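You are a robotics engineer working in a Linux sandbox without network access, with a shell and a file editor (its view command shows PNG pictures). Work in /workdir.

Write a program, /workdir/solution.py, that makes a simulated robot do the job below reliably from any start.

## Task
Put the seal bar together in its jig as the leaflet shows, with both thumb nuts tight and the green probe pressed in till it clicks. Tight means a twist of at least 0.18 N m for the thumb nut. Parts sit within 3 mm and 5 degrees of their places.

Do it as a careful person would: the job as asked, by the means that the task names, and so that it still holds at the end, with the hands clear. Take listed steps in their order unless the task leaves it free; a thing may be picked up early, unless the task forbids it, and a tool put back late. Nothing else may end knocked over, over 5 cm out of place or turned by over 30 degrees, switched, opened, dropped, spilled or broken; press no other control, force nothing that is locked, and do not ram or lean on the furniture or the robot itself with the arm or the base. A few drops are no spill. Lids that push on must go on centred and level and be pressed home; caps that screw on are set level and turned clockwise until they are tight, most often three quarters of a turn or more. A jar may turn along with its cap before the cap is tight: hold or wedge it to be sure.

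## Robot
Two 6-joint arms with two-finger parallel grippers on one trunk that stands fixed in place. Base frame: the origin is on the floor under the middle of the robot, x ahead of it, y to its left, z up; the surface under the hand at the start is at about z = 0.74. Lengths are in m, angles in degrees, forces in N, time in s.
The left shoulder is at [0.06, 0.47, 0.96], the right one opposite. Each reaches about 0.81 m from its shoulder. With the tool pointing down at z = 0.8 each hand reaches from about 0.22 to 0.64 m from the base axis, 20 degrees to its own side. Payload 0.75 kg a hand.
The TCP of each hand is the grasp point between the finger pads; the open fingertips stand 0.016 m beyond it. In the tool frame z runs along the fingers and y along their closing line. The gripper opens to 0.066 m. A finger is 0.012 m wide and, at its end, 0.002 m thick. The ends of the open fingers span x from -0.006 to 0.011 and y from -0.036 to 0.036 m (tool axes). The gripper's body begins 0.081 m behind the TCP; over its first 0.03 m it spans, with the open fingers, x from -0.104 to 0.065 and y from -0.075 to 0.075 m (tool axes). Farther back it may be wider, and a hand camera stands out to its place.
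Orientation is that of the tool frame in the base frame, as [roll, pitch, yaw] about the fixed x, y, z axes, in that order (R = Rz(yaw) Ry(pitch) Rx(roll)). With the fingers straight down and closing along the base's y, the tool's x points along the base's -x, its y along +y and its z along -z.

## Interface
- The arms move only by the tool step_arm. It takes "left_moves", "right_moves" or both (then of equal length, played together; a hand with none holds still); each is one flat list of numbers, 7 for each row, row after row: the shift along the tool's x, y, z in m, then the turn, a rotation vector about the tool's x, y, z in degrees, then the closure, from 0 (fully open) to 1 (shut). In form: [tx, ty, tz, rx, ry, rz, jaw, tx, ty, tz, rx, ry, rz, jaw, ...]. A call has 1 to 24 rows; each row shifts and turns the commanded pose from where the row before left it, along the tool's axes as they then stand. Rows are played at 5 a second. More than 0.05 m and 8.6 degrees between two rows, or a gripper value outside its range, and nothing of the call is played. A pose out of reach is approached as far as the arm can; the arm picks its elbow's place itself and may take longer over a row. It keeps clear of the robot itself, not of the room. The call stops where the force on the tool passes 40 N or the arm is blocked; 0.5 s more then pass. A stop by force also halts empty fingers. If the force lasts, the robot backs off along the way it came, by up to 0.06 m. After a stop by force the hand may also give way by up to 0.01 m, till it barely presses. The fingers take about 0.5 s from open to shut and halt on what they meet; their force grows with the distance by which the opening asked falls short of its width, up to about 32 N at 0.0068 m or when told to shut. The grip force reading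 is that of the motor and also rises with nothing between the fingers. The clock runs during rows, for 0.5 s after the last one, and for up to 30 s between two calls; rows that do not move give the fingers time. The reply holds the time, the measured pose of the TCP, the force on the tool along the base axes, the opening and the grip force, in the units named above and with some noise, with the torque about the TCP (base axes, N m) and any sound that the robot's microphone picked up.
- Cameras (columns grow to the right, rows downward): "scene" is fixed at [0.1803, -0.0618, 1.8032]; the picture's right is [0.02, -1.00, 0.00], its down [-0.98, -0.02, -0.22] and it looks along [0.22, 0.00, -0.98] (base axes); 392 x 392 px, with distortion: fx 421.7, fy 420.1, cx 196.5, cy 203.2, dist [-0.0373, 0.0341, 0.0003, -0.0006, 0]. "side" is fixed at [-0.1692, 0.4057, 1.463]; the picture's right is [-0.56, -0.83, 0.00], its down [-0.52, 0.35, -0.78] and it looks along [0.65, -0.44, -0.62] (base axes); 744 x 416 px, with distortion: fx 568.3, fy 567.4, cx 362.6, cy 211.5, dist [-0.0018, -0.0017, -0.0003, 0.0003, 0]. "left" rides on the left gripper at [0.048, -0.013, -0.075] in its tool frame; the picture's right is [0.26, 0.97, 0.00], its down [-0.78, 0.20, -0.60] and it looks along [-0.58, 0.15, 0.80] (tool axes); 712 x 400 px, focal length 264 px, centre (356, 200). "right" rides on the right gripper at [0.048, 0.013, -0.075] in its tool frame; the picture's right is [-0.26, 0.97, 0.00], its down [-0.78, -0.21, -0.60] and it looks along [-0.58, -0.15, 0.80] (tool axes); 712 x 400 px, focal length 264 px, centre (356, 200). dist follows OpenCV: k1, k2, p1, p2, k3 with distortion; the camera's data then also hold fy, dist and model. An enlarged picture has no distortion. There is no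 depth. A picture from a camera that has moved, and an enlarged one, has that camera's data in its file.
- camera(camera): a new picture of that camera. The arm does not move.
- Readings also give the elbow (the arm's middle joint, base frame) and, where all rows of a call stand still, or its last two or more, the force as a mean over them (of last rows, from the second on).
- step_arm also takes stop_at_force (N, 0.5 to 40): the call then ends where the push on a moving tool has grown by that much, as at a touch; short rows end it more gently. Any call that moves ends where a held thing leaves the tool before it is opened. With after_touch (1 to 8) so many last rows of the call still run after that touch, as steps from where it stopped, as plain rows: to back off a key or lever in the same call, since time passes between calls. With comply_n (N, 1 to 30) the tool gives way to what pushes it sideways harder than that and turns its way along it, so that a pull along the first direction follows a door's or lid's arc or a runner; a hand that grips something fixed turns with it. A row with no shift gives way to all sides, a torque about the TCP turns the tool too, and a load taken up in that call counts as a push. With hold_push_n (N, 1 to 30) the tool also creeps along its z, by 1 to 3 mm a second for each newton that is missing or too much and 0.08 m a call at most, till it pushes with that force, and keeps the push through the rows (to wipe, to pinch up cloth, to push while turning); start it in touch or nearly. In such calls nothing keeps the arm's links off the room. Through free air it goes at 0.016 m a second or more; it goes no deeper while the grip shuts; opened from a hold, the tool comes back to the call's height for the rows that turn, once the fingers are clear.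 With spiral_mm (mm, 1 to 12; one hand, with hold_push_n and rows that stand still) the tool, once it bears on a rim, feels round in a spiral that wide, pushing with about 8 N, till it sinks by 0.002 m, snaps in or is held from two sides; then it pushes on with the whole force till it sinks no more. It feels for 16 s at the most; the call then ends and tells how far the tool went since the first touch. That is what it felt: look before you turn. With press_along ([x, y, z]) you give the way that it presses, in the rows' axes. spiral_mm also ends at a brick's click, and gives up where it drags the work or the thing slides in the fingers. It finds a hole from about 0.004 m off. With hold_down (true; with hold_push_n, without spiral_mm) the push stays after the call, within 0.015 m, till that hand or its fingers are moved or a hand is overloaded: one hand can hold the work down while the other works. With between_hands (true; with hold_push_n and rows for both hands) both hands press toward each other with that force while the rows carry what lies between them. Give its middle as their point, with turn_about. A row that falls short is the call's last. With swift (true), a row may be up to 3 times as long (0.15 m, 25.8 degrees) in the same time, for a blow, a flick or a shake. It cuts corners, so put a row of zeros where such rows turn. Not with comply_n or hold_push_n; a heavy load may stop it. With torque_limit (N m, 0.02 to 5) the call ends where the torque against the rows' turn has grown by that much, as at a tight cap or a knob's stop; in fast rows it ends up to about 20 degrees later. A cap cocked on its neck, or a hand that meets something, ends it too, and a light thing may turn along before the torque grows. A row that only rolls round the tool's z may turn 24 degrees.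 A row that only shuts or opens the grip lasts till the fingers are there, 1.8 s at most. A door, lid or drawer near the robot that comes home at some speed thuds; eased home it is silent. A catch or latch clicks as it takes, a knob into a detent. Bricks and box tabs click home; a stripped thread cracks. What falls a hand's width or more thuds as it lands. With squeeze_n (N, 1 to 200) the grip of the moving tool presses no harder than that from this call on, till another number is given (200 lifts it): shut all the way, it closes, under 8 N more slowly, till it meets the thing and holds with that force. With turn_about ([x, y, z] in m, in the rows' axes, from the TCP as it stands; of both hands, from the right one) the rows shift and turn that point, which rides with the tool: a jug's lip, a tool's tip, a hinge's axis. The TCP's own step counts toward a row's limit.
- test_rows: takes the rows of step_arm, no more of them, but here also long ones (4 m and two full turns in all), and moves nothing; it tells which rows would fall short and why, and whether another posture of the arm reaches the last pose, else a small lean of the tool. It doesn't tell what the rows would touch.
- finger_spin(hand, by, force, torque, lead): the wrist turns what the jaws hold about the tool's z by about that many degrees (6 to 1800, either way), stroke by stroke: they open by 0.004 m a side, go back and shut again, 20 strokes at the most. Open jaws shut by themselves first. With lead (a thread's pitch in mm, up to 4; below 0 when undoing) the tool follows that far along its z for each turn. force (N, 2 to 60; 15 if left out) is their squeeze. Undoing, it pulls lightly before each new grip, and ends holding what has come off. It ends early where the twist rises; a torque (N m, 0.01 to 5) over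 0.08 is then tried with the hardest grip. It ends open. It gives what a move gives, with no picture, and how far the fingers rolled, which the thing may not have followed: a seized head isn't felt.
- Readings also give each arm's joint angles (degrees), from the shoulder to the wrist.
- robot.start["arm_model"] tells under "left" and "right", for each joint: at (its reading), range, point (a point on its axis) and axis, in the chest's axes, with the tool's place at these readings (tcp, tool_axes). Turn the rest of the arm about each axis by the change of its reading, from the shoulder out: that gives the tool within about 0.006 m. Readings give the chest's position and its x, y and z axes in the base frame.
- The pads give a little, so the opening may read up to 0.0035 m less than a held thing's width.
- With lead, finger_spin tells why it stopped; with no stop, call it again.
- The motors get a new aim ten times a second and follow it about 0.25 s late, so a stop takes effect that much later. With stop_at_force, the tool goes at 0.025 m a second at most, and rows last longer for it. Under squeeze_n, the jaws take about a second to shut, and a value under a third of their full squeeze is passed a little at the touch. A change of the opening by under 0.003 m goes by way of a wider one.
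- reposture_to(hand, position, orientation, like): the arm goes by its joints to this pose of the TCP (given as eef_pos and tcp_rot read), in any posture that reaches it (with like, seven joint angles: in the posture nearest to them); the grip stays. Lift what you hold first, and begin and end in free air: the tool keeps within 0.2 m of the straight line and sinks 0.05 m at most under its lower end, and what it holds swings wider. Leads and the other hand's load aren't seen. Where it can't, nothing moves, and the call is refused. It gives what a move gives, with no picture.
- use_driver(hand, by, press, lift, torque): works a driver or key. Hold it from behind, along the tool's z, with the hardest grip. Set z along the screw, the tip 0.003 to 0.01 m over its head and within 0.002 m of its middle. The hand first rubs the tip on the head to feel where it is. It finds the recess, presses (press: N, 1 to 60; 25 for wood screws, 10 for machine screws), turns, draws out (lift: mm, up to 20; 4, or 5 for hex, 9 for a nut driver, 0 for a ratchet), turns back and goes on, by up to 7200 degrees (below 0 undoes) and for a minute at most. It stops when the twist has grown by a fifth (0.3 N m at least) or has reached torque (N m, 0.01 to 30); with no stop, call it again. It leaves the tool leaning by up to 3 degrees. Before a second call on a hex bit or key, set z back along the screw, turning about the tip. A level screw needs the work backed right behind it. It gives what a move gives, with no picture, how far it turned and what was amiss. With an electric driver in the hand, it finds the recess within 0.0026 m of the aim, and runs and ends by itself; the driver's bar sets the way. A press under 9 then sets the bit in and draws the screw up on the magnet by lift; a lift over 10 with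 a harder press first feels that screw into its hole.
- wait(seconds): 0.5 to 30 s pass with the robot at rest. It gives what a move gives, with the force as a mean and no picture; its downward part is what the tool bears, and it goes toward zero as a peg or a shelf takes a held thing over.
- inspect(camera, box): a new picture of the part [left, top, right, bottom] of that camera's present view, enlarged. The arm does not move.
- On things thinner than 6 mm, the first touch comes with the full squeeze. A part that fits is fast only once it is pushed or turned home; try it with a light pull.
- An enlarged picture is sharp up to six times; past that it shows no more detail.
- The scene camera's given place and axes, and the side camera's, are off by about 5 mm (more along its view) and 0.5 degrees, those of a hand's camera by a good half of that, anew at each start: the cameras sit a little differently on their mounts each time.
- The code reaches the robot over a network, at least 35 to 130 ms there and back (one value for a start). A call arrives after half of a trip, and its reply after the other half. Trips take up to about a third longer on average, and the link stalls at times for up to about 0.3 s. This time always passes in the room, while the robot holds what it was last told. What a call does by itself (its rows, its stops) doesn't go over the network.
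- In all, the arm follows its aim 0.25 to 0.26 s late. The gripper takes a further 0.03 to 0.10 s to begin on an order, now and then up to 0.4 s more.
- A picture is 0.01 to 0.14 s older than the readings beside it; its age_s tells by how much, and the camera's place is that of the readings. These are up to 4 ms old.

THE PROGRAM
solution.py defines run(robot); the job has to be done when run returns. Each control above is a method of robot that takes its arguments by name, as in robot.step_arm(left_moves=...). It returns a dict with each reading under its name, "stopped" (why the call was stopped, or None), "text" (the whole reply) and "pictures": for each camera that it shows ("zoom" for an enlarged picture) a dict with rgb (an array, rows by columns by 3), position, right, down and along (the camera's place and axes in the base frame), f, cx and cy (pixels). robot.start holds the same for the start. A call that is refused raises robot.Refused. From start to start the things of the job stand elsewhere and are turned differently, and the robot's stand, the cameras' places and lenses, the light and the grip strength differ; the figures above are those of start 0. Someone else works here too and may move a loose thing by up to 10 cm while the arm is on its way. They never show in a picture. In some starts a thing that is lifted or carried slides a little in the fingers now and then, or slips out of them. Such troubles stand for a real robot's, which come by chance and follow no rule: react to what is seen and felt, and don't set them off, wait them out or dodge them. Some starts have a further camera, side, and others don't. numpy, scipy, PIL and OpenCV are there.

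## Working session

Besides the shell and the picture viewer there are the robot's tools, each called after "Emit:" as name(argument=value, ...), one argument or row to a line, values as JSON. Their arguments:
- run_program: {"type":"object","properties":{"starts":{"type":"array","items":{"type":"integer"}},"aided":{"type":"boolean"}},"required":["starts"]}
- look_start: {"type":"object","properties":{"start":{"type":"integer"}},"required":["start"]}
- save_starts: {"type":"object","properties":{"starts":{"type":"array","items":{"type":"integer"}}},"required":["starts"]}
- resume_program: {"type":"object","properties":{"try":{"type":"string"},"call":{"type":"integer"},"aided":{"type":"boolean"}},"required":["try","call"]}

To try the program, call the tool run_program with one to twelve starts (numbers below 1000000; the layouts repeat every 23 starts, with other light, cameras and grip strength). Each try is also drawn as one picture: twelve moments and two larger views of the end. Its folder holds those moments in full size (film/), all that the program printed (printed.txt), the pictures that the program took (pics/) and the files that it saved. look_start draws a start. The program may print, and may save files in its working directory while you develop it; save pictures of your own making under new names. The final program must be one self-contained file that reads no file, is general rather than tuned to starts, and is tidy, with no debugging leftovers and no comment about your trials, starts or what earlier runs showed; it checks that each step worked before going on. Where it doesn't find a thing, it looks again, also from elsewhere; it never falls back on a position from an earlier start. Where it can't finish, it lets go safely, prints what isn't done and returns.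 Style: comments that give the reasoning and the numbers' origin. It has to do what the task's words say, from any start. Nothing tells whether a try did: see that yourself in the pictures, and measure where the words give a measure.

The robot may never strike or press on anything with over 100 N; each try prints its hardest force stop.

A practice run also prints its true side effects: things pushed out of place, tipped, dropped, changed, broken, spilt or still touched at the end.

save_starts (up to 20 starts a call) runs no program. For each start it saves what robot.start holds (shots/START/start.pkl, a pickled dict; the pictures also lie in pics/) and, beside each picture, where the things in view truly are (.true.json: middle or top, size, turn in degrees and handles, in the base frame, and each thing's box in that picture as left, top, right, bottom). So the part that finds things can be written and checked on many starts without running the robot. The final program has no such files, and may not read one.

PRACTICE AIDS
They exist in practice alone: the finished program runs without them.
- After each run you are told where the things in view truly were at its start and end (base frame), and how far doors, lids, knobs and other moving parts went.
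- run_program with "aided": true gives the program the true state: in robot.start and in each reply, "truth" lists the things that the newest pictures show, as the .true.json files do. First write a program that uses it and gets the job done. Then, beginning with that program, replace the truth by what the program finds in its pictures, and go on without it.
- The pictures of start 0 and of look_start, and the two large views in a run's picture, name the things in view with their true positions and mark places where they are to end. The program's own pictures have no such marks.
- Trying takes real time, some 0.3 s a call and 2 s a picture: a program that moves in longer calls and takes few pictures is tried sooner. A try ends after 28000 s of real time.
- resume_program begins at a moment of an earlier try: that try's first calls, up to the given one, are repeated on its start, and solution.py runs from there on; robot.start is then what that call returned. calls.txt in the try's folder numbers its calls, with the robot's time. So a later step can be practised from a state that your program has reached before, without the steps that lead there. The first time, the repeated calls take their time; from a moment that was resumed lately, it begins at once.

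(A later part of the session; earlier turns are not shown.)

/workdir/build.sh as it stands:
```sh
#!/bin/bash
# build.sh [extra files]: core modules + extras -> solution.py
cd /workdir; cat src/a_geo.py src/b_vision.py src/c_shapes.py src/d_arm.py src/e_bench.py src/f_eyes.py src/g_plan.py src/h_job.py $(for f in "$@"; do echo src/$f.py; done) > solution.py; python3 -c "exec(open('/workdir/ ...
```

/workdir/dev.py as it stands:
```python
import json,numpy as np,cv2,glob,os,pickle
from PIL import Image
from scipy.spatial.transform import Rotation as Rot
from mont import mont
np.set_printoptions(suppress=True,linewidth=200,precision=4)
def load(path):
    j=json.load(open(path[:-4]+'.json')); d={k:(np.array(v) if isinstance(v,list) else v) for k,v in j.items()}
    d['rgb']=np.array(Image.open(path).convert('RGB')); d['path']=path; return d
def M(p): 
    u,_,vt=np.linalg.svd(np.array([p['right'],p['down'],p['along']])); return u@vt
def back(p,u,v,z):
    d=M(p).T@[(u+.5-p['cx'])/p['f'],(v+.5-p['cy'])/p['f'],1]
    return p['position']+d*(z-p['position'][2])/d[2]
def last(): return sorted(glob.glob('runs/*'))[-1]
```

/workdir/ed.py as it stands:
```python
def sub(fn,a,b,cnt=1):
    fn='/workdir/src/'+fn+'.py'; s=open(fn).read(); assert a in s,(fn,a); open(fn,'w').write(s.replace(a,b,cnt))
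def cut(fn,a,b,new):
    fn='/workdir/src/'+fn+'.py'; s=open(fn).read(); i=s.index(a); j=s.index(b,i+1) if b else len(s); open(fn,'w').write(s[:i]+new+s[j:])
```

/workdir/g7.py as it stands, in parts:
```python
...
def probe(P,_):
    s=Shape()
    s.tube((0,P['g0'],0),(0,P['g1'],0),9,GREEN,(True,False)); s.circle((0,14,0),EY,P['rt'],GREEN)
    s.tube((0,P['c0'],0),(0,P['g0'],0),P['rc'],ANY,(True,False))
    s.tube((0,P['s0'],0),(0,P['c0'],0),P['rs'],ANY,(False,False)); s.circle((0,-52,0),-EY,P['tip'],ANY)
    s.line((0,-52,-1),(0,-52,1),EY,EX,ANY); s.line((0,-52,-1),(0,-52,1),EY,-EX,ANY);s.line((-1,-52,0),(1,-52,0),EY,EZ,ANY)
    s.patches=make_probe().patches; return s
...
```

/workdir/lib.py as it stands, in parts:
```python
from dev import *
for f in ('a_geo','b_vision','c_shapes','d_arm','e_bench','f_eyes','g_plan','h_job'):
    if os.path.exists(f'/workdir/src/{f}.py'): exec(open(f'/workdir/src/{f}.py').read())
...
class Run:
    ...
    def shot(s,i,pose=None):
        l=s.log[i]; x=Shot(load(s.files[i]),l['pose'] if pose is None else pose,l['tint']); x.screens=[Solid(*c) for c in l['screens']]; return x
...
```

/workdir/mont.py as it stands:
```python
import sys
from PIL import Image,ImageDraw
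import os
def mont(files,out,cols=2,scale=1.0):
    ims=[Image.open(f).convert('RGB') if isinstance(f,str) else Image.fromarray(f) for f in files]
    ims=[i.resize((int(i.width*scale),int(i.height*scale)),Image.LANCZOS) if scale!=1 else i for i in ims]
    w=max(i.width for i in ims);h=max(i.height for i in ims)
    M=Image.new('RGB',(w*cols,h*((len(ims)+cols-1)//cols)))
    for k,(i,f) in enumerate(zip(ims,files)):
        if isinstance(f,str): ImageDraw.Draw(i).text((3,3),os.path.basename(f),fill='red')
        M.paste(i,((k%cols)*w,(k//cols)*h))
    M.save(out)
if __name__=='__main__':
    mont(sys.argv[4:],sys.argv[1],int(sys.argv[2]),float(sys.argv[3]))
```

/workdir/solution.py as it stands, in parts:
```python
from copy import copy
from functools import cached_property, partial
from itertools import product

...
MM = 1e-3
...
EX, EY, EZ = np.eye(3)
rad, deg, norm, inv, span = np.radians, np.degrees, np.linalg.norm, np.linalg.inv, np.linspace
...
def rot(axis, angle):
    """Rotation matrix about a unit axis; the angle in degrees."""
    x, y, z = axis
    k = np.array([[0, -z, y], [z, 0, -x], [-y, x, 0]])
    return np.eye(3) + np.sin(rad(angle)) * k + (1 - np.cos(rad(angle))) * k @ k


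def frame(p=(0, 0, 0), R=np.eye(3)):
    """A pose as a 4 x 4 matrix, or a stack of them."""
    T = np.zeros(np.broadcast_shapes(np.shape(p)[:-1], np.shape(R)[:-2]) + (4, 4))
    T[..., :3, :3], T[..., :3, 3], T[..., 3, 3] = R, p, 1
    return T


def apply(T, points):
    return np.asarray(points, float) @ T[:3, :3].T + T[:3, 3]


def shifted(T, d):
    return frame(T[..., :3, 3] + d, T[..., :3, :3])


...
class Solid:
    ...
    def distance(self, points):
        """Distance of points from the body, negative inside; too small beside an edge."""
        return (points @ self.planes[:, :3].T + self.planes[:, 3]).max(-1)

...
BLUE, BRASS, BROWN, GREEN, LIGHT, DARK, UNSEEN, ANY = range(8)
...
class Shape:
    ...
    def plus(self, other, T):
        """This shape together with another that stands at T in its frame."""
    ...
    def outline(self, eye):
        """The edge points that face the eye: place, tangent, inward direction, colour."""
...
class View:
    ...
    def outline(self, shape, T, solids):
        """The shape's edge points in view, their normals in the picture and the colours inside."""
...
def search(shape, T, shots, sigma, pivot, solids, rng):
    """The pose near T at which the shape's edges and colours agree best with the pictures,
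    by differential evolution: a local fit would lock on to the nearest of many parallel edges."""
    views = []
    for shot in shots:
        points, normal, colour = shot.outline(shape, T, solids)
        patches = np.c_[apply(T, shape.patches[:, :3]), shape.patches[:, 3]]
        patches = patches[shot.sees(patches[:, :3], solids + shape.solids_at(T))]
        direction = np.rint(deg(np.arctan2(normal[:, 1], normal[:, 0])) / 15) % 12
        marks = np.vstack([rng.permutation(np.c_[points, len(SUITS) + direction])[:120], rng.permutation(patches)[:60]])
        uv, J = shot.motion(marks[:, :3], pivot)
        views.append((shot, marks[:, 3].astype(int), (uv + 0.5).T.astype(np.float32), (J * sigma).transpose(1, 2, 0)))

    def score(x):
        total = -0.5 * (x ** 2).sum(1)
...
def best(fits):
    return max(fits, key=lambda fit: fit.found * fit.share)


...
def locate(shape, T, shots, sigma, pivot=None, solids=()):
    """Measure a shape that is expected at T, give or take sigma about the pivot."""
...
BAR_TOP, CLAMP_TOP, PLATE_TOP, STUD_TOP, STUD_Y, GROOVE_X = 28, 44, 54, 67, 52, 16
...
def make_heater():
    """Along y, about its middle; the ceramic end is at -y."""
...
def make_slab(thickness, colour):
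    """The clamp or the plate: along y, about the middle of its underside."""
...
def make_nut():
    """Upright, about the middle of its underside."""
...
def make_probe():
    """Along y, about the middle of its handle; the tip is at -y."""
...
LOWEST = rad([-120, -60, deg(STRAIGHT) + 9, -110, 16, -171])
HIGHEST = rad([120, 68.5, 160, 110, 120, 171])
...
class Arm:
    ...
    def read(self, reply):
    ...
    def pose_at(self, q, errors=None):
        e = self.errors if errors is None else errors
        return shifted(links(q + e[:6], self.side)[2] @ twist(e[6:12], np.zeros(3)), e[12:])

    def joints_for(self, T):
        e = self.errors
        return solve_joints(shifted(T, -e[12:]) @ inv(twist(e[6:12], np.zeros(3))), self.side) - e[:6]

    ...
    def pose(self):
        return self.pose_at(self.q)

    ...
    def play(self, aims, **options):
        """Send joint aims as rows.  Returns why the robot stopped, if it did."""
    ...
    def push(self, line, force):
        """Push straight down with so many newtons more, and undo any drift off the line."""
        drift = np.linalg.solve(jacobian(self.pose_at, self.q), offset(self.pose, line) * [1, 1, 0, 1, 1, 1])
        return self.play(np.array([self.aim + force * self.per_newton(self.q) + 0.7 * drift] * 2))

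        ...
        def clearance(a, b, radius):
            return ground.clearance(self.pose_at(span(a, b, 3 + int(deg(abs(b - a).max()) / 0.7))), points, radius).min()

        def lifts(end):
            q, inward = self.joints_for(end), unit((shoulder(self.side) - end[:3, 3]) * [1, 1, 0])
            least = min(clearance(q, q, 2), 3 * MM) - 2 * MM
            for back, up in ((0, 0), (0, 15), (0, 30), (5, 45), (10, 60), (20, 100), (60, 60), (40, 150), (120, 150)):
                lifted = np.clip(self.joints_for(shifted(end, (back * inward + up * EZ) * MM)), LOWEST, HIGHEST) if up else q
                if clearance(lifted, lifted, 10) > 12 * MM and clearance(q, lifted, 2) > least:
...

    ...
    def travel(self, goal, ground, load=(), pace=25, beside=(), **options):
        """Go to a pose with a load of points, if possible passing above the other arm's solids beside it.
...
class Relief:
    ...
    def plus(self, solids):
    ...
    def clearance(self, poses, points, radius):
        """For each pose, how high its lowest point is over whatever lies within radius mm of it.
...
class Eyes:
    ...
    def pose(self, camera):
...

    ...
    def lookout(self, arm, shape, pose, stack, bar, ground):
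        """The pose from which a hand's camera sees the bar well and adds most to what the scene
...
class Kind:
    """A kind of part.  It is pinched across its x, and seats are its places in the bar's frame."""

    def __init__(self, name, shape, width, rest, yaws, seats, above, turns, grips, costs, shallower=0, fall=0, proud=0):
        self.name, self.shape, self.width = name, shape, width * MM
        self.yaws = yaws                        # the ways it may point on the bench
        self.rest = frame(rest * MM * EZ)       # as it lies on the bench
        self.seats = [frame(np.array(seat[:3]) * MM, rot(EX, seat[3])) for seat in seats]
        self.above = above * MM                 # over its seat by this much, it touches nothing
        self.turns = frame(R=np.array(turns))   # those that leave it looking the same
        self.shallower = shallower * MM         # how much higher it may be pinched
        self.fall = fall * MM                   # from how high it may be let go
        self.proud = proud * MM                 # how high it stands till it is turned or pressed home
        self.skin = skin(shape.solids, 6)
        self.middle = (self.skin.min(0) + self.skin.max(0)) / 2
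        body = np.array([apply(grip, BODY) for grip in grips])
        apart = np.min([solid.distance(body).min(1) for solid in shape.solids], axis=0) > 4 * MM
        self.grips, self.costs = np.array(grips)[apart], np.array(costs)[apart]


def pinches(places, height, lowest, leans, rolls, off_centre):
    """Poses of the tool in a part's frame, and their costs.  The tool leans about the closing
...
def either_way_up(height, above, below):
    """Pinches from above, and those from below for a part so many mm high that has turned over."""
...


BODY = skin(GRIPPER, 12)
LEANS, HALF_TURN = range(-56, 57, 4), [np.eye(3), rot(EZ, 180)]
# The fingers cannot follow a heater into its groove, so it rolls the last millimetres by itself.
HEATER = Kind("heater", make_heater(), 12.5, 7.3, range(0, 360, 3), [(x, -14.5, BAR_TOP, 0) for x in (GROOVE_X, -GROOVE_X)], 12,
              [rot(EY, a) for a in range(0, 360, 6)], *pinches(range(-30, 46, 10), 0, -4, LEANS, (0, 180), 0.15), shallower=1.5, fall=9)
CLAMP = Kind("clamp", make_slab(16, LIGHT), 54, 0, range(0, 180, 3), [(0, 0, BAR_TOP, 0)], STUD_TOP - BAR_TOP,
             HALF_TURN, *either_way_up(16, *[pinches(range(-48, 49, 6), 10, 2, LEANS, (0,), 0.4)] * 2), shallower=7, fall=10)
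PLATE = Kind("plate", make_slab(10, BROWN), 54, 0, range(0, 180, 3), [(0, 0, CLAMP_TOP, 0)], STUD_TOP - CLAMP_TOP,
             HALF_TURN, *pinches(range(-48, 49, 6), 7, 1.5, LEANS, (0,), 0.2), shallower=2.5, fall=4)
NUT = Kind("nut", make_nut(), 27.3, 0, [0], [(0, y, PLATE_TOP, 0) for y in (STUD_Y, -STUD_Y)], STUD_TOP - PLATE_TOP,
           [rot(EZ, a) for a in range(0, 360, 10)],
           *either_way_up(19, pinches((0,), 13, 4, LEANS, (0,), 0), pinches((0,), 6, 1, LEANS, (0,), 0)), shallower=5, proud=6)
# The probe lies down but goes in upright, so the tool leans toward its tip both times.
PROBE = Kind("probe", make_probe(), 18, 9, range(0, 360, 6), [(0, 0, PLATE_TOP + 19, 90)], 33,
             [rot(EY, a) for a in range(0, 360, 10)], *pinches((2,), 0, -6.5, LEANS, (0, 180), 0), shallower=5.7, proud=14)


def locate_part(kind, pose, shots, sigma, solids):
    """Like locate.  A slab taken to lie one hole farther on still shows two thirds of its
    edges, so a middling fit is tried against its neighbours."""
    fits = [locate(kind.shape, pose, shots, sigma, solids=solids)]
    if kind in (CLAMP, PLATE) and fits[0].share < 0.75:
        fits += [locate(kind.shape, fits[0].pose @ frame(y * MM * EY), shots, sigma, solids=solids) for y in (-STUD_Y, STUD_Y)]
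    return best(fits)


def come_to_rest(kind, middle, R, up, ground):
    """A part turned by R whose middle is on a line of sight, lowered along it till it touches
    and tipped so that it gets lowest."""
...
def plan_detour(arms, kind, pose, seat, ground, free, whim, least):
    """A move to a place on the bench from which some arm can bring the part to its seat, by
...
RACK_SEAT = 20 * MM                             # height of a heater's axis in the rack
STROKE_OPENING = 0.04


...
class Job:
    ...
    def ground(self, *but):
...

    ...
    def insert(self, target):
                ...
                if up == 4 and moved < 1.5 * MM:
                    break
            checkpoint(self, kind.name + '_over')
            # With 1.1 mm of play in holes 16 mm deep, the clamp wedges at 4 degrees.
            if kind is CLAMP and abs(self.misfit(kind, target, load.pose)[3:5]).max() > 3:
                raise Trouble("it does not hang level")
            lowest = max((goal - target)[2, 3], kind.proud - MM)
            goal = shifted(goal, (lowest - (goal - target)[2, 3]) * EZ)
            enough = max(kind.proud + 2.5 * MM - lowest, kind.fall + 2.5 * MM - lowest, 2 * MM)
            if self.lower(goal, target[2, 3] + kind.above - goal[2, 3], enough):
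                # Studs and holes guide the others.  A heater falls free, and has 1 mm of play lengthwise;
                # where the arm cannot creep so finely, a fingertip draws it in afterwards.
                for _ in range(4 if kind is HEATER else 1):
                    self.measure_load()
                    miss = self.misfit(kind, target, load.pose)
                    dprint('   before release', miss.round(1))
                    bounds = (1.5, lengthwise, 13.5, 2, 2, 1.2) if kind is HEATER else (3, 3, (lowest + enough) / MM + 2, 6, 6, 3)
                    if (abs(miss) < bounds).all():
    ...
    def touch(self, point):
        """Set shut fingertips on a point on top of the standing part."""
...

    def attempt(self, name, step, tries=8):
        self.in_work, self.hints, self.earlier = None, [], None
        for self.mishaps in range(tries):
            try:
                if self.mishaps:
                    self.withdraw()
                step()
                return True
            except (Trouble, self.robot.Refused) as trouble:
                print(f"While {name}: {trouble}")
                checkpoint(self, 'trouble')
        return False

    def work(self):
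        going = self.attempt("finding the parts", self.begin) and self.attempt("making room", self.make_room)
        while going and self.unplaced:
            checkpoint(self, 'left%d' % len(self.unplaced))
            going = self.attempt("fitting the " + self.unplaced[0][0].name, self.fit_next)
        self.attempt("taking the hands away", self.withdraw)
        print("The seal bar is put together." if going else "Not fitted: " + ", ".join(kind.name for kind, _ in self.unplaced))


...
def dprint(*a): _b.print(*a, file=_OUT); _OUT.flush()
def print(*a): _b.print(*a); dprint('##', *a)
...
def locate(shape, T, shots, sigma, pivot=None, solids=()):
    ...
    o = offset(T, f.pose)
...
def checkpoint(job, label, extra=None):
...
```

```bash
cd /workdir; cat > e33.py <<'E'
from ed import *
sub('h_job','''            enough = max(kind.proud + 2.5 * MM - lowest, kind.fall + 2.5 * MM - lowest, 2 * MM)
''','''            # 18 mm down the studs a slab is past their step, and more tries would only wedge it.
            enough = max(max(kind.proud, kind.fall, lowest) + 2.5 * MM, kind.above - 18 * MM) - lowest
''')
E
python3 e33.py
cat > clean.sh <<'E'
#!/bin/bash
# clean.sh: the final solution.py, without the development lines
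cd /workdir; ./build.sh; grep -v "dprint(\|checkpoint(" solution.py > s.tmp; mv s.tmp solution.py; python3 -c "exec(open('/workdir/solution.py').read())"
E
chmod +x clean.sh; ./clean.sh; wc solution.py; awk 'length>130' solution.py | wc -l; awk 'length>120' solution.py | wc -l; python3 -m pyflakes solution.py 2>&1 | head; python3 - <<'E'
import ast,re
src=open('/workdir/solution.py').read(); t=ast.parse(src)
names=[n.name for n in ast.walk(t) if isinstance(n,(ast.FunctionDef,ast.ClassDef))]+[x.id for n in t.body if isinstance(n,ast.Assign) for x in ast.walk(n.targets[0]) if isinstance(x,ast.Name)]+['copy','partial','cached_property','product','ConvexHull']
print([n for n in names if len(re.findall(r'\b'+n+r'\b',src))<2])
for n in ast.walk(t):
    if isinstance(n,ast.FunctionDef):
        body=ast.unparse(n)
        for a in n.args.args+n.args.kwonlyargs:
            if a.arg!='self' and len(re.findall(r'\b'+a.arg+r'\b',body))<2: print('unused arg',n.name,a.arg)
        for x in ast.walk(n):
            if isinstance(x,ast.Name) and isinstance(x.ctx,ast.Store) and x.id!='_' and len(re.findall(r'\b'+x.id+r'\b',body))<2: print('unused var',n.name,x.id)
attrs=set(re.findall(r'self\.(\w+)',src)); print([a for a in attrs if len(re.findall(r'\.'+a+r'\b',src))<2 and 'def '+a not in src])
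E
```

```text
  2029  13704 104349 solution.py
3
22
python3.13: No module named pyflakes
['run', 'partial']
unused var search colour
[]
```

```bash
cd /workdir; awk 'length>120{print FILENAME":"FNR": "length": "$0}' src/[a-h]_*.py | grep -v "dprint(" | cut -c1-200
```

```text
src/d_arm.py:293: 121:             return ground.clearance(self.pose_at(span(a, b, 3 + int(deg(abs(b - a).max()) / 0.7))), points, radius).min()
src/d_arm.py:299: 125:                 lifted = np.clip(self.joints_for(shifted(end, (back * inward + up * EZ) * MM)), LOWEST, HIGHEST) if up else q
src/d_arm.py:303: 129:         for (rise, first), (fall, last) in sorted(product(lifts(self.pose), lifts(goal)), key=lambda way: way[0][0] + way[1][0]):
src/g_plan.py:45: 128: HEATER = Kind("heater", make_heater(), 12.5, 7.3, range(0, 360, 3), [(x, -14.5, BAR_TOP, 0) for x in (GROOVE_X, -GROOVE_X)], 12,
src/g_plan.py:46: 136:               [rot(EY, a) for a in range(0, 360, 6)], *pinches(range(-30, 46, 10), 0, -4, LEANS, (0, 180), 0.15), shallower=1.5, fall=9)
src/g_plan.py:48: 125:              HALF_TURN, *either_way_up(16, *[pinches(range(-48, 49, 6), 10, 2, LEANS, (0,), 0.4)] * 2), shallower=7, fall=10)
src/g_plan.py:53: 127:            *either_way_up(19, pinches((0,), 13, 4, LEANS, (0,), 0), pinches((0,), 6, 1, LEANS, (0,), 0)), shallower=5, proud=6)
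src/g_plan.py:56: 123:              [rot(EY, a) for a in range(0, 360, 10)], *pinches((2,), 0, -6.5, LEANS, (0, 180), 0), shallower=5.7, proud=14)
src/g_plan.py:64: 127:         fits += [locate(kind.shape, fits[0].pose @ frame(y * MM * EY), shots, sigma, solids=solids) for y in (-STUD_Y, STUD_Y)]
src/g_plan.py:85: 124:         turns = [np.eye(3), rot(EX, 180)] + [rot(EZ, yaw) @ rot(EX, tilt) for tilt in (45, 90) for yaw in range(0, 360, 40)]
src/g_plan.py:98: 126:     return raised, 4 * (ground.clearance(poses, points, 5) > 0) + np.clip(ground.clearance(poses, BODY, 12) / MM, -10, 16) / 3
src/g_plan.py:193: 124:         strokes += [(min(last - first, 46) - cost, arm, tools[first:last][:46]) for first, last in ends if last - first > 6]
src/h_job.py:133: 137:             seen.append((best(locate(kind.shape, pose, [shot], sigma, apply(pose, kind.middle), solids) for pose in poses), poses, shot))
src/h_job.py:134: 124:         taken = [apply(self.bar @ seat, kind.middle) for seat in kind.seats if all(seat is not s for _, s in self.unplaced)]
src/h_job.py:205: 121:             for aside, tilt, roll, distance in ((0, 30, 0, 0.3), (0, 30, 0, 0.24), (30, 45, 0, 0.22), (-25, 40, 60, 0.2),
src/h_job.py:226: 124:             detours = [(plan_detour(self.arms, p.kind, p.pose, seat, self.ground(p), self.free, self.mishaps, mark + 12), p)
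src/h_job.py:379: 132:         watcher.travel(self.eyes.lookout(watcher, kind.shape, pose, self.stack, self.bar, ground.plus(other)), ground, beside=other)
src/h_job.py:478: 130:                     bounds = (1.5, lengthwise, 13.5, 2, 2, 1.2) if kind is HEATER else (3, 3, (lowest + enough) / MM + 2, 6, 6, 3)
src/h_job.py:501: 122:                 far = max(out, key=lambda arm: norm((arm.pose - target)[:3, 3]), default=self.arms[int(target[1, 3] < 0)])
src/h_job.py:638: 130:         arm, tool = self.touch(np.r_[pose[:2, 3], apply(pose, kind.skin)[:, 2].max()] + (kind is not PROBE) * 0.015 * pose[:3, 1])
src/h_job.py:640: 129:         while arm.upthrust < (32 if kind is PROBE and "snap" not in arm.heard else 16) and arm.pose[2, 3] > tool[2, 3] - 25 * MM:
src/h_job.py:680: 127:         print("The seal bar is put together." if going else "Not fitted: " + ", ".join(kind.name for kind, _ in self.unplaced))
```

```bash
cd /workdir; python3 - <<'E'
from lib import *
import pickle
pickle.dump({k.name:(k.grips,k.costs,k.turns,k.seats,k.rest,k.width,k.above,k.shallower,k.fall,k.proud,list(k.yaws)) for k in (HEATER,CLAMP,PLATE,NUT,PROBE)},open('v/kinds.pkl','wb'))
E
cat > e34.py <<'E'
from ed import *
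sub('a_geo','''from copy import copy
from functools import cached_property, partial
''','''"""Put the seal bar together: two heaters, the clamp, the plate, two thumb nuts and the probe.

The arms are soft and their readings are millimetres off, while the holes have 1 mm of play.
So everything is measured in pictures, by fitting the things' edges, and always against the
bar: the scene camera finds the parts, a hand's camera measures the part that it is to pinch,
and the other hand watches as it goes on.  Each part is checked on its seat before the next is
fetched.  When a step fails, the hands are taken away, the bench is surveyed and it is tried anew.

Lengths are in m unless a comment or a factor MM says otherwise; angles in calls are in degrees.
"""
from copy import copy
from functools import cached_property
''')
sub('b_vision','''        points, normal, colour = shot.outline(shape, T, solids)
        patches =''','''        points, normal, _ = shot.outline(shape, T, solids)
        patches =''')
sub('d_arm','''            return ground.clearance(self.pose_at(span(a, b, 3 + int(deg(abs(b - a).max()) / 0.7))), points, radius).min()
''','''            poses = self.pose_at(span(a, b, 3 + int(deg(abs(b - a).max()) / 0.7)))
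            return ground.clearance(poses, points, radius).min()
''')
sub('d_arm','''                lifted = np.clip(self.joints_for(shifted(end, (back * inward + up * EZ) * MM)), LOWEST, HIGHEST) if up else q
''','''                lifted = self.joints_for(shifted(end, (back * inward + up * EZ) * MM))
                lifted = np.clip(lifted, LOWEST, HIGHEST) if up else q
''')
sub('d_arm','''        for (rise, first), (fall, last) in sorted(product(lifts(self.pose), lifts(goal)), key=lambda way: way[0][0] + way[1][0]):
''','''        ways = sorted(product(lifts(self.pose), lifts(goal)), key=lambda way: way[0][0] + way[1][0])
        for (rise, first), (fall, last) in ways:
''')
sub('g_plan','''    """A kind of part.  It is pinched across its x, and seats are its places in the bar's frame."""

    def __init__(self, name, shape, width, rest, yaws, seats, above, turns, grips, costs, shallower=0, fall=0, proud=0):
''','''    """A kind of part, with its sizes in mm.  It is pinched across its x; its seats are places
    in the bar's frame, each with a turn about x."""

    def __init__(self, name, shape, width, rest, yaws, seats, above, turns, grips, shallower, fall=0, proud=0):
        grips, costs = grips
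''')
cut('g_plan','# The fingers cannot follow a heater','def locate_part','''# The fingers cannot follow a heater into its groove, so it rolls the last millimetres by itself.
# Its seat is midway between the ends of groove and pocket.
HEATER = Kind("heater", make_heater(), width=12.5, rest=7.3, yaws=range(0, 360, 3),
              seats=[(x, -14.5, BAR_TOP, 0) for x in (GROOVE_X, -GROOVE_X)], above=12,
              turns=[rot(EY, a) for a in range(0, 360, 6)],
              grips=pinches(range(-30, 46, 10), 0, -4, LEANS, (0, 180), 0.15), shallower=1.5, fall=9)
CLAMP = Kind("clamp", make_slab(16, LIGHT), width=54, rest=0, yaws=range(0, 180, 3),
             seats=[(0, 0, BAR_TOP, 0)], above=STUD_TOP - BAR_TOP, turns=HALF_TURN,
             grips=either_way_up(16, *[pinches(range(-48, 49, 6), 10, 2, LEANS, (0,), 0.4)] * 2), shallower=7, fall=10)
PLATE = Kind("plate", make_slab(10, BROWN), width=54, rest=0, yaws=range(0, 180, 3),
             seats=[(0, 0, CLAMP_TOP, 0)], above=STUD_TOP - CLAMP_TOP, turns=HALF_TURN,
             grips=pinches(range(-48, 49, 6), 7, 1.5, LEANS, (0,), 0.2), shallower=2.5, fall=4)
# A nut slides down its stud till the thread takes, 6 mm above the plate.
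NUT = Kind("nut", make_nut(), width=27.3, rest=0, yaws=[0],
           seats=[(0, y, PLATE_TOP, 0) for y in (STUD_Y, -STUD_Y)], above=STUD_TOP - PLATE_TOP,
           turns=[rot(EZ, a) for a in range(0, 360, 10)],
           grips=either_way_up(19, pinches((0,), 13, 4, LEANS, (0,), 0), pinches((0,), 6, 1, LEANS, (0,), 0)),
           shallower=5, proud=6)
# The probe lies down but goes in upright, so the tool leans toward its tip both times.
# Friction holds it for the last 14 mm.
PROBE = Kind("probe", make_probe(), width=18, rest=9, yaws=range(0, 360, 6),
             seats=[(0, 0, PLATE_TOP + 19, 90)], above=33, turns=[rot(EY, a) for a in range(0, 360, 10)],
             grips=pinches((2,), 0, -6.5, LEANS, (0, 180), 0), shallower=5.7, proud=14)


''')
sub('g_plan','''        fits += [locate(kind.shape, fits[0].pose @ frame(y * MM * EY), shots, sigma, solids=solids) for y in (-STUD_Y, STUD_Y)]
''','''        for y in -STUD_Y, STUD_Y:
            fits.append(locate(kind.shape, fits[0].pose @ frame(y * MM * EY), shots, sigma, solids=solids))
''')
sub('g_plan','''        turns = [np.eye(3), rot(EX, 180)] + [rot(EZ, yaw) @ rot(EX, tilt) for tilt in (45, 90) for yaw in range(0, 360, 40)]
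''','''        turns = [np.eye(3), rot(EX, 180)]
        turns += [rot(EZ, yaw) @ rot(EX, tilt) for tilt in (45, 90) for yaw in range(0, 360, 40)]
''')
sub('g_plan','''    return raised, 4 * (ground.clearance(poses, points, 5) > 0) + np.clip(ground.clearance(poses, BODY, 12) / MM, -10, 16) / 3
''','''    fingers_free = ground.clearance(poses, points, 5) > 0
    return raised, 4 * fingers_free + np.clip(ground.clearance(poses, BODY, 12) / MM, -10, 16) / 3
''')
sub('g_plan','''        strokes += [(min(last - first, 46) - cost, arm, tools[first:last][:46]) for first, last in ends if last - first > 6]
''','''        # Between a fifteenth of a turn and half a turn, in steps of 4 degrees.
        strokes += [(min(b - a, 46) - cost, arm, tools[a:b][:46]) for a, b in ends if b - a > 6]
''')
sub('h_job','''            seen.append((best(locate(kind.shape, pose, [shot], sigma, apply(pose, kind.middle), solids) for pose in poses), poses, shot))
        taken = [apply(self.bar @ seat, kind.middle) for seat in kind.seats if all(seat is not s for _, s in self.unplaced)]
''','''            fit = best(locate(kind.shape, pose, [shot], sigma, apply(pose, kind.middle), solids) for pose in poses)
            seen.append((fit, poses, shot))
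        filled = [seat for seat in kind.seats if all(seat is not empty for _, empty in self.unplaced)]
        taken = [apply(self.bar @ seat, kind.middle) for seat in filled]
''')
sub('h_job','''            for aside, tilt, roll, distance in ((0, 30, 0, 0.3), (0, 30, 0, 0.24), (30, 45, 0, 0.22), (-25, 40, 60, 0.2),
                                                (30, 35, 140, 0.2), (30, 35, -140, 0.2), (-20, 30, -70, 0.2)):
''','''            for aside, tilt, roll, distance in FIRST_LOOKS:
''')
sub('h_job','''STROKE_OPENING = 0.04
''','''STROKE_OPENING = 0.04                           # 6 mm clear of a nut on either side
# Views of the bar that bend each joint differently: azimuth, tilt, roll and distance.
FIRST_LOOKS = ((0, 30, 0, 0.3), (0, 30, 0, 0.24), (30, 45, 0, 0.22), (-25, 40, 60, 0.2),
               (30, 35, 140, 0.2), (30, 35, -140, 0.2), (-20, 30, -70, 0.2))
''')
sub('h_job','''            detours = [(plan_detour(self.arms, p.kind, p.pose, seat, self.ground(p), self.free, self.mishaps, mark + 12), p)
                       for p in parts]
''','''            detours = [(plan_detour(self.arms, p.kind, p.pose, seat, self.ground(p), self.free, self.mishaps,
                                    least=mark + 12), p) for p in parts]
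''')
sub('h_job','''        watcher.travel(self.eyes.lookout(watcher, kind.shape, pose, self.stack, self.bar, ground.plus(other)), ground, beside=other)
''','''        lookout = self.eyes.lookout(watcher, kind.shape, pose, self.stack, self.bar, ground.plus(other))
        watcher.travel(lookout, ground, beside=other)
''')
sub('h_job','''                    bounds = (1.5, lengthwise, 13.5, 2, 2, 1.2) if kind is HEATER else (3, 3, (lowest + enough) / MM + 2, 6, 6, 3)
''','''                    highest = (lowest + enough) / MM + 2
                    bounds = (1.5, lengthwise, 13.5, 2, 2, 1.2) if kind is HEATER else (3, 3, highest, 6, 6, 3)
''')
sub('h_job','''                far = max(out, key=lambda arm: norm((arm.pose - target)[:3, 3]), default=self.arms[int(target[1, 3] < 0)])
''','''                nearer_side = self.arms[int(target[1, 3] < 0)]
                far = max(out, key=lambda arm: norm((arm.pose - target)[:3, 3]), default=nearer_side)
''')
sub('h_job','''        arm, tool = self.touch(np.r_[pose[:2, 3], apply(pose, kind.skin)[:, 2].max()] + (kind is not PROBE) * 0.015 * pose[:3, 1])
        arm.heard = ""
        while arm.upthrust < (32 if kind is PROBE and "snap" not in arm.heard else 16) and arm.pose[2, 3] > tool[2, 3] - 25 * MM:
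            if arm.push(tool, 1.5) or deg(abs(arm.aim - arm.q).max()) > 9:
                break
''','''        top = np.r_[pose[:2, 3], apply(pose, kind.skin)[:, 2].max()]
        # A slab has a hole in its middle, so it is pressed beside that.
        arm, tool = self.touch(top if kind is PROBE else top + 15 * MM * pose[:3, 1])
        arm.heard = ""
        while arm.upthrust < (32 if kind is PROBE and "snap" not in arm.heard else 16):
            # A hand that has sunk so far has slid off, and aims so far ahead would make it leap.
            if arm.pose[2, 3] < tool[2, 3] - 25 * MM or arm.push(tool, 1.5) or deg(abs(arm.aim - arm.q).max()) > 9:
                break
''')
sub('h_job','''        print("The seal bar is put together." if going else "Not fitted: " + ", ".join(kind.name for kind, _ in self.unplaced))
''','''        left = ", ".join(kind.name for kind, _ in self.unplaced)
        print("Not fitted: " + left if left else "The seal bar is put together.")
''')
sub('h_job','''    def attempt(self, name, step, tries=8):
''','''    def attempt(self, name, step, tries=8):
        """Try a step till it works.  A picture that shows nothing of use can end a fit in a ValueError."""
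''')
sub('h_job','except (Trouble, self.robot.Refused) as trouble','except (Trouble, self.robot.Refused, ValueError) as trouble')
sub('h_job','''        self.attempt("taking the hands away", self.withdraw)
''','''        if not self.attempt("taking the hands away", self.withdraw):
            print("The hands are not clear.")
''')
E
python3 e34.py; ./clean.sh;  python3 - <<'E'
from lib import *
import pickle
old=pickle.load(open('v/kinds.pkl','rb'))
for k in (HEATER,CLAMP,PLATE,NUT,PROBE):
    print(k.name, all(np.allclose(a,b) for a,b in zip(old[k.name],(k.grips,k.costs,k.turns,k.seats,k.rest,k.width,k.above,k.shallower,k.fall,k.proud,list(k.yaws)))))
E
awk 'length>120' solution.py | wc -l; grep -n "^import\|^from" dev.py; sed -n '/^# -* the job/,$p' solution.py | sed -n '385,690p'
```

```text
heater True
clamp True
plate True
nut True
probe True
0
1:import json,numpy as np,cv2,glob,os,pickle
2:from PIL import Image
3:from scipy.spatial.transform import Rotation as Rot
4:from mont import mont
            if not self.parked(arm):
                far = norm(arm.pose[:3, 3] - pose[:3, 3]) > 0.09
                shots += self.eyes.sight(arm, self.stack, self.bar, load, points if far and guide else None, guide)[-1:]
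        if not shots:
            raise Trouble("the hands' cameras do not make out the bar")
        return shots + [self.eyes.close_up("scene", points)]

    def measure(self, kind, poses, shots, doubt):
        """Measure a part at the bar, to be expected within so many mm and degrees of one of the poses."""
        fits = []
        for wider, pose in product((1, 3), poses):
            if wider == 1 or max(fit.share for fit in fits) < 0.5:
                sigma = wider * spread(doubt, doubt)
                fits.append(locate_part(kind, pose, shots, sigma, self.stack.solids_at(self.bar)))
        return best(fits)

    def measure_load(self):
        """Measure the load against the bar.  Returns by how much it is not where it was thought."""
        load = self.load
        load.arm.relax()
        self.feel_load()
        shots = self.look_at_bar(load.kind, load.pose)
        fit, thought = self.measure(load.kind, [load.pose], shots, 1.5), load.pose
        if fit.share < 0.35:
            raise Trouble("the cameras do not make it out in the hand")
        load.held, self.at_bar = inv(load.arm.pose) @ fit.pose, fit.pose
        return norm((fit.pose - thought)[:3, 3])

    def lower(self, goal, left, enough):
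        """Lower the load till it is within enough of its goal.  Where it catches on an edge it is
        lifted a little and tried again, each time to another side; the holes have 1 mm of play."""
        arm, drift = self.load.arm, np.zeros(3)
        leads = arm.sag, arm.slack
        for aside in [0 * EX, 0 * EX, *0.9 * ring(EZ, 4), *1.9 * ring(EZ, 6)]:
            # A stud that holds the load back must not be taken for lag in the joints.
            arm.sag, arm.slack = leads
            aim = shifted(self.load.tool_for(goal), MM * aside - 0.6 * drift)
            arm.settle(shifted(aim, (left + 2.5 * MM) * EZ), 0.5)
            left = arm.sink(aim, 3)
            drift = (arm.pose - aim)[:3, 3] * [1, 1, 0]
            self.feel_load()
            if left < enough:
                return True
        return False

    def lift_off(self):
        """Draw the load up off the bar, and return whether it came.  One that has wedged on the
        studs is let go there, for it is the hand that holds it cocked."""
        load = self.load
        top = (self.bar @ self.unplaced[0][1])[2, 3] + load.kind.above + 12 * MM
        try:
            load.arm.move(shifted(load.arm.pose, max(0, top - load.pose[2, 3]) * EZ), 5)
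        except Trouble:
            self.let_go(load.arm)
            return False
        self.at_bar = None
        return True

    def insert(self, target):
        """Set the load on its seat, and let go once the cameras show it there."""
        load = self.load
        arm, kind = load.arm, load.kind
        for lengthwise in (0.6, 1, 1.4):
            goal = self.carry(target)
            self.at_bar = load.pose
            clear = target[2, 3] + kind.above - goal[2, 3]
            self.watch(self.other(arm), kind, load.pose)
            for up in (9, 4, 4, 4):
                arm.settle(load.tool_for(goal, clear + up * MM), 1)
                moved = self.measure_load()
                if up == 4 and moved < 1.5 * MM:
                    break
            # With 1.1 mm of play in holes 16 mm deep, the clamp wedges at 4 degrees.
            if kind is CLAMP and abs(self.misfit(kind, target, load.pose)[3:5]).max() > 3:
                raise Trouble("it does not hang level")
            lowest = max((goal - target)[2, 3], kind.proud - MM)
            goal = shifted(goal, (lowest - (goal - target)[2, 3]) * EZ)
            # 18 mm down the studs a slab is past their step, and more tries would only wedge it.
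            enough = max(max(kind.proud, kind.fall, lowest) + 2.5 * MM, kind.above - 18 * MM) - lowest
            if self.lower(goal, target[2, 3] + kind.above - goal[2, 3], enough):
                # Studs and holes guide the others.  A heater falls free, and has 1 mm of play lengthwise;
                # where the arm cannot creep so finely, a fingertip draws it in afterwards.
                for _ in range(4 if kind is HEATER else 1):
                    self.measure_load()
                    miss = self.misfit(kind, target, load.pose)
                    highest = (lowest + enough) / MM + 2
                    bounds = (1.5, lengthwise, 13.5, 2, 2, 1.2) if kind is HEATER else (3, 3, highest, 6, 6, 3)
                    if (abs(miss) < bounds).all():
                        return self.let_go(arm)
                    if kind is HEATER:
                        arm.settle(load.tool_for(goal, (load.pose - goal)[2, 3] + MM), 0.5)
            if not self.lift_off():
                return
            self.park(self.other(arm))
            self.look_at_load()
        raise Trouble("it does not go on")

    def on_seat(self, kind, target, pose):
        """Only its height tells that a part is off its stud, for sideways one view may err by 3 mm."""
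        bounds = (2, 5, 4.5, 4, 4, 1.8) if kind is HEATER else (4.5, 4.5, kind.proud / 2 / MM + 3.5, 4, 4, 3)
        return (abs(self.misfit(kind, shifted(target, kind.proud / 2 * EZ), pose)) < bounds).all()

    def seated(self, kind, target):
        """Measure a part that no hand holds.  Returns its pose if it is on its seat, where it may
        still stand proud.  Before it is given up, it is looked at from two more sides."""
        expected = [shifted(target, up * EZ) for up in {kind.proud, 0}]
        for look in range(3):
            out = [arm for arm in self.arms if not self.parked(arm)]
            if look or len(out) < 2:
                nearer_side = self.arms[int(target[1, 3] < 0)]
                far = max(out, key=lambda arm: norm((arm.pose - target)[:3, 3]), default=nearer_side)
                self.watch(self.other(far) if len(out) == 1 else far, kind, expected[0])
            shots = self.look_at_bar(kind, shifted(target, kind.proud / 2 * EZ))
            fit = self.measure(kind, expected, shots, 2)
            if fit.share > 0.42 and self.on_seat(kind, target, fit.pose):
                return fit.pose
            fit = best([fit, self.measure(kind, [self.at_bar], shots, 3)])
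            if fit.share > 0.55 and look:
                break
        self.at_bar, self.standing = None, []
        self.hints.append(fit.pose)
        raise Trouble("it is not on its seat")

    def fetch(self, kind):
        """Bring a part to a seat, by way of the bench where one grip will not do.  One that has
        fallen goes first, and stays where it is if it has fallen into a seat."""
        for _ in range(5):
            self.in_work = kind
            self.survey()
            self.look_round(kind)
            parts = [part for part in self.loose if part.kind is kind]
            if not parts:
                raise Trouble("it is not in view")
            if kind is CLAMP and abs(parts[0].pose[2, 2]) > 0.5:
                parts[0].pose = self.eyes.right_way_up(parts[0].pose)
            for part, (k, (other, seat)) in product(parts, enumerate(self.unplaced)):
                if other is kind and self.on_seat(kind, self.bar @ seat, part.pose):
                    self.unplaced.insert(0, self.unplaced.pop(k))
                    self.loose.remove(part)
                    self.at_bar = part.pose
                    return
            target = self.bar @ self.unplaced[0][1]
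            destination = self.pick([part for part in parts if part.fallen] or parts, target)
            if destination is target:
                return self.insert(target)
            self.put_down(destination)
        raise Trouble("no grip gets it to the bar")

    def fit_next(self):
        """Put the next part on the bar, and work on it till the cameras show it all the way down."""
        if self.at_bar is None:
            self.fetch(self.unplaced[0][0])
        kind, seat = self.unplaced[0]
        target = self.bar @ seat
        worked = not kind.proud
        for _ in range(5):
            pose = self.seated(kind, target)
            miss = self.misfit(kind, target, pose)
            if worked and miss[2] + (90 * abs(rad(miss[3])) if kind is HEATER else 0) < 2.2:
                self.stack, self.standing, self.at_bar = self.stack.plus(kind.shape, seat), [], None
                del self.unplaced[0]
                return
            self.standing = kind.shape.solids_at(pose if kind is HEATER else shifted(target, miss[2] * MM * EZ))
            if kind is HEATER:
                self.draw_in(pose, miss[1])
            elif kind is NUT:
                self.tighten(target)
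            else:
                self.press(shifted(target, miss[2] * MM * EZ), kind)
            self.standing, worked = [], True
        raise Trouble("it does not go all the way down")

    # -- turning and pressing home

    def touch(self, point):
        """Set shut fingertips on a point on top of the standing part."""
        ground = self.ground()
        arm, tool = plan_press(self.arms, point, ground)
        self.park(self.other(arm))
        arm.opening = 0
        arm.travel(shifted(tool, 25 * MM * EZ), ground)
        self.eyes.sight(arm, self.stack, self.bar, self.standing)
        arm.settle(shifted(tool, 5 * MM * EZ), 1)
        arm.sink(shifted(tool, -4 * MM * EZ), 2)
        return arm, tool

    def draw_in(self, pose, miss):
        """A heater that misses its seat lengthwise by 1 mm has its ceramic end high; a fingertip draws it in."""
        arm, _ = self.touch(apply(pose, [0, 0.014, 0]) + 6.25 * MM * EZ)
        arm.move(shifted(arm.pose, -(miss + 2 * np.sign(miss)) * MM * self.bar[:3, 1] - 5 * MM * EZ), 1, free=False)
        arm.move(shifted(arm.pose, 30 * MM * EZ), 5)

    def feel_twist(self, arm, path):
        """Turn the nut slowly, 4 degrees at a time, and return the greatest twist that it bore.
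        The same steps with open fingers show the joints' own friction.  The fingers open while
        still wound up, for a hand that springs back would undo the nut."""
        readings = []
        for opening in (STROKE_OPENING, 0):
            arm.retrace(path)
            arm.follow(path[1:2], 25)
            arm.grip(opening, 4)
            readings.append([])
            for k, q in enumerate(path[2:12]):
                arm.follow([q], 25, free=False)
                readings[-1].append(arm.twist - (readings[0][k] if opening == 0 else 0))
                if opening == 0 and readings[1][-1] > 0.36:
                    break
        arm.grip(STROKE_OPENING, 4)
        return max(readings[1])

    def tighten(self, target):
        """Run a nut down its six turns of 1 mm, stroke by stroke, till it bears 0.27 N m:
        the 0.18 asked for and twice the readings' scatter."""
        ground = self.ground()
        arm, tools = plan_stroke(self.arms, target, ground)
        self.park(self.other(arm))
        arm.opening = STROKE_OPENING
        for tool in tools[-1], tools[0]:
            arm.travel(shifted(tool, 30 * MM * EZ), ground)
            self.eyes.sight(arm, self.stack, self.bar, self.standing)
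        arm.move(shifted(tools[0], 2 * MM * EZ), 5)
        arm.settle(tools[0], 1.5)
        path, turns = arm.joints_for(tools), 0
        while True:
            arm.grip(0)
            if not -4.5 * MM < arm.gap - NUT.width < 2 * MM:
                raise Trouble("the fingers missed the nut")
            # Friction lets the hand stray 5 mm upward, which would lift a nut whose thread has not yet taken.
            stopped = arm.follow(path[1:], 25, free=False, bear=4 if turns < 1.5 else 0, torque_limit=0.3)
            turns += 4 * arm.index_on(path) / 360
            arm.grip(STROKE_OPENING)
            if (stopped or turns > 6.5) and self.feel_twist(arm, path) > 0.27:
                return self.let_go(arm)
            if turns > 9:
                raise Trouble("the nut does not get tight")
            turns += 0.1 * bool(stopped)
            arm.retrace(path)

    def press(self, pose, kind):
        """Press a part down from above.  The probe snaps home at about 10 N; in the pinch it
        would swivel and jam."""
        top = np.r_[pose[:2, 3], apply(pose, kind.skin)[:, 2].max()]
        # A slab has a hole in its middle, so it is pressed beside that.
        arm, tool = self.touch(top if kind is PROBE else top + 15 * MM * pose[:3, 1])
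        arm.heard = ""
        while arm.upthrust < (32 if kind is PROBE and "snap" not in arm.heard else 16):
            # A hand that has sunk so far has slid off, and aims so far ahead would make it leap.
            if arm.pose[2, 3] < tool[2, 3] - 25 * MM or arm.push(tool, 1.5) or deg(abs(arm.aim - arm.q).max()) > 9:
                break
        arm.move(shifted(tool, 25 * MM * EZ), 5)

    # -- the whole

    def withdraw(self):
        """Lay down what a hand holds, and take both hands away."""
        load = self.load
        if load and load.arm.gap > load.kind.width - 4.5 * MM:
            if self.at_bar is None or self.lift_off():
                self.park(self.other(load.arm))
                self.lay_down()
        self.load = None
        for arm in self.arms:
            if arm.pose[2, 3] < TABLE + 0.14:
                self.let_go(arm)
        self.park(*self.arms)

    def attempt(self, name, step, tries=8):
        """Try a step till it works.  A picture that shows nothing of use can end a fit in a ValueError."""
        self.in_work, self.hints, self.earlier = None, [], None
        for self.mishaps in range(tries):
            try:
                if self.mishaps:
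                    self.withdraw()
                step()
                return True
            except (Trouble, self.robot.Refused, ValueError) as trouble:
                print(f"While {name}: {trouble}")
        return False

    def work(self):
        going = self.attempt("finding the parts", self.begin) and self.attempt("making room", self.make_room)
        while going and self.unplaced:
            going = self.attempt("fitting the " + self.unplaced[0][0].name, self.fit_next)
        if not self.attempt("taking the hands away", self.withdraw):
            print("The hands are not clear.")
        left = ", ".join(kind.name for kind, _ in self.unplaced)
        print("Not fitted: " + left if left else "The seal bar is put together.")


def run(robot):
    Job(robot).work()
```

```bash
cd /workdir && cp -r src bak/src_032 && cp solution.py bak/solution_032.py && wc solution.py && python3 -c "import ast;ast.parse(open('solution.py').read());print('ok')" && grep -c -E "dprint|checkpoint" solution.py
```

```text
  2071  14026 106449 solution.py
ok
0
```

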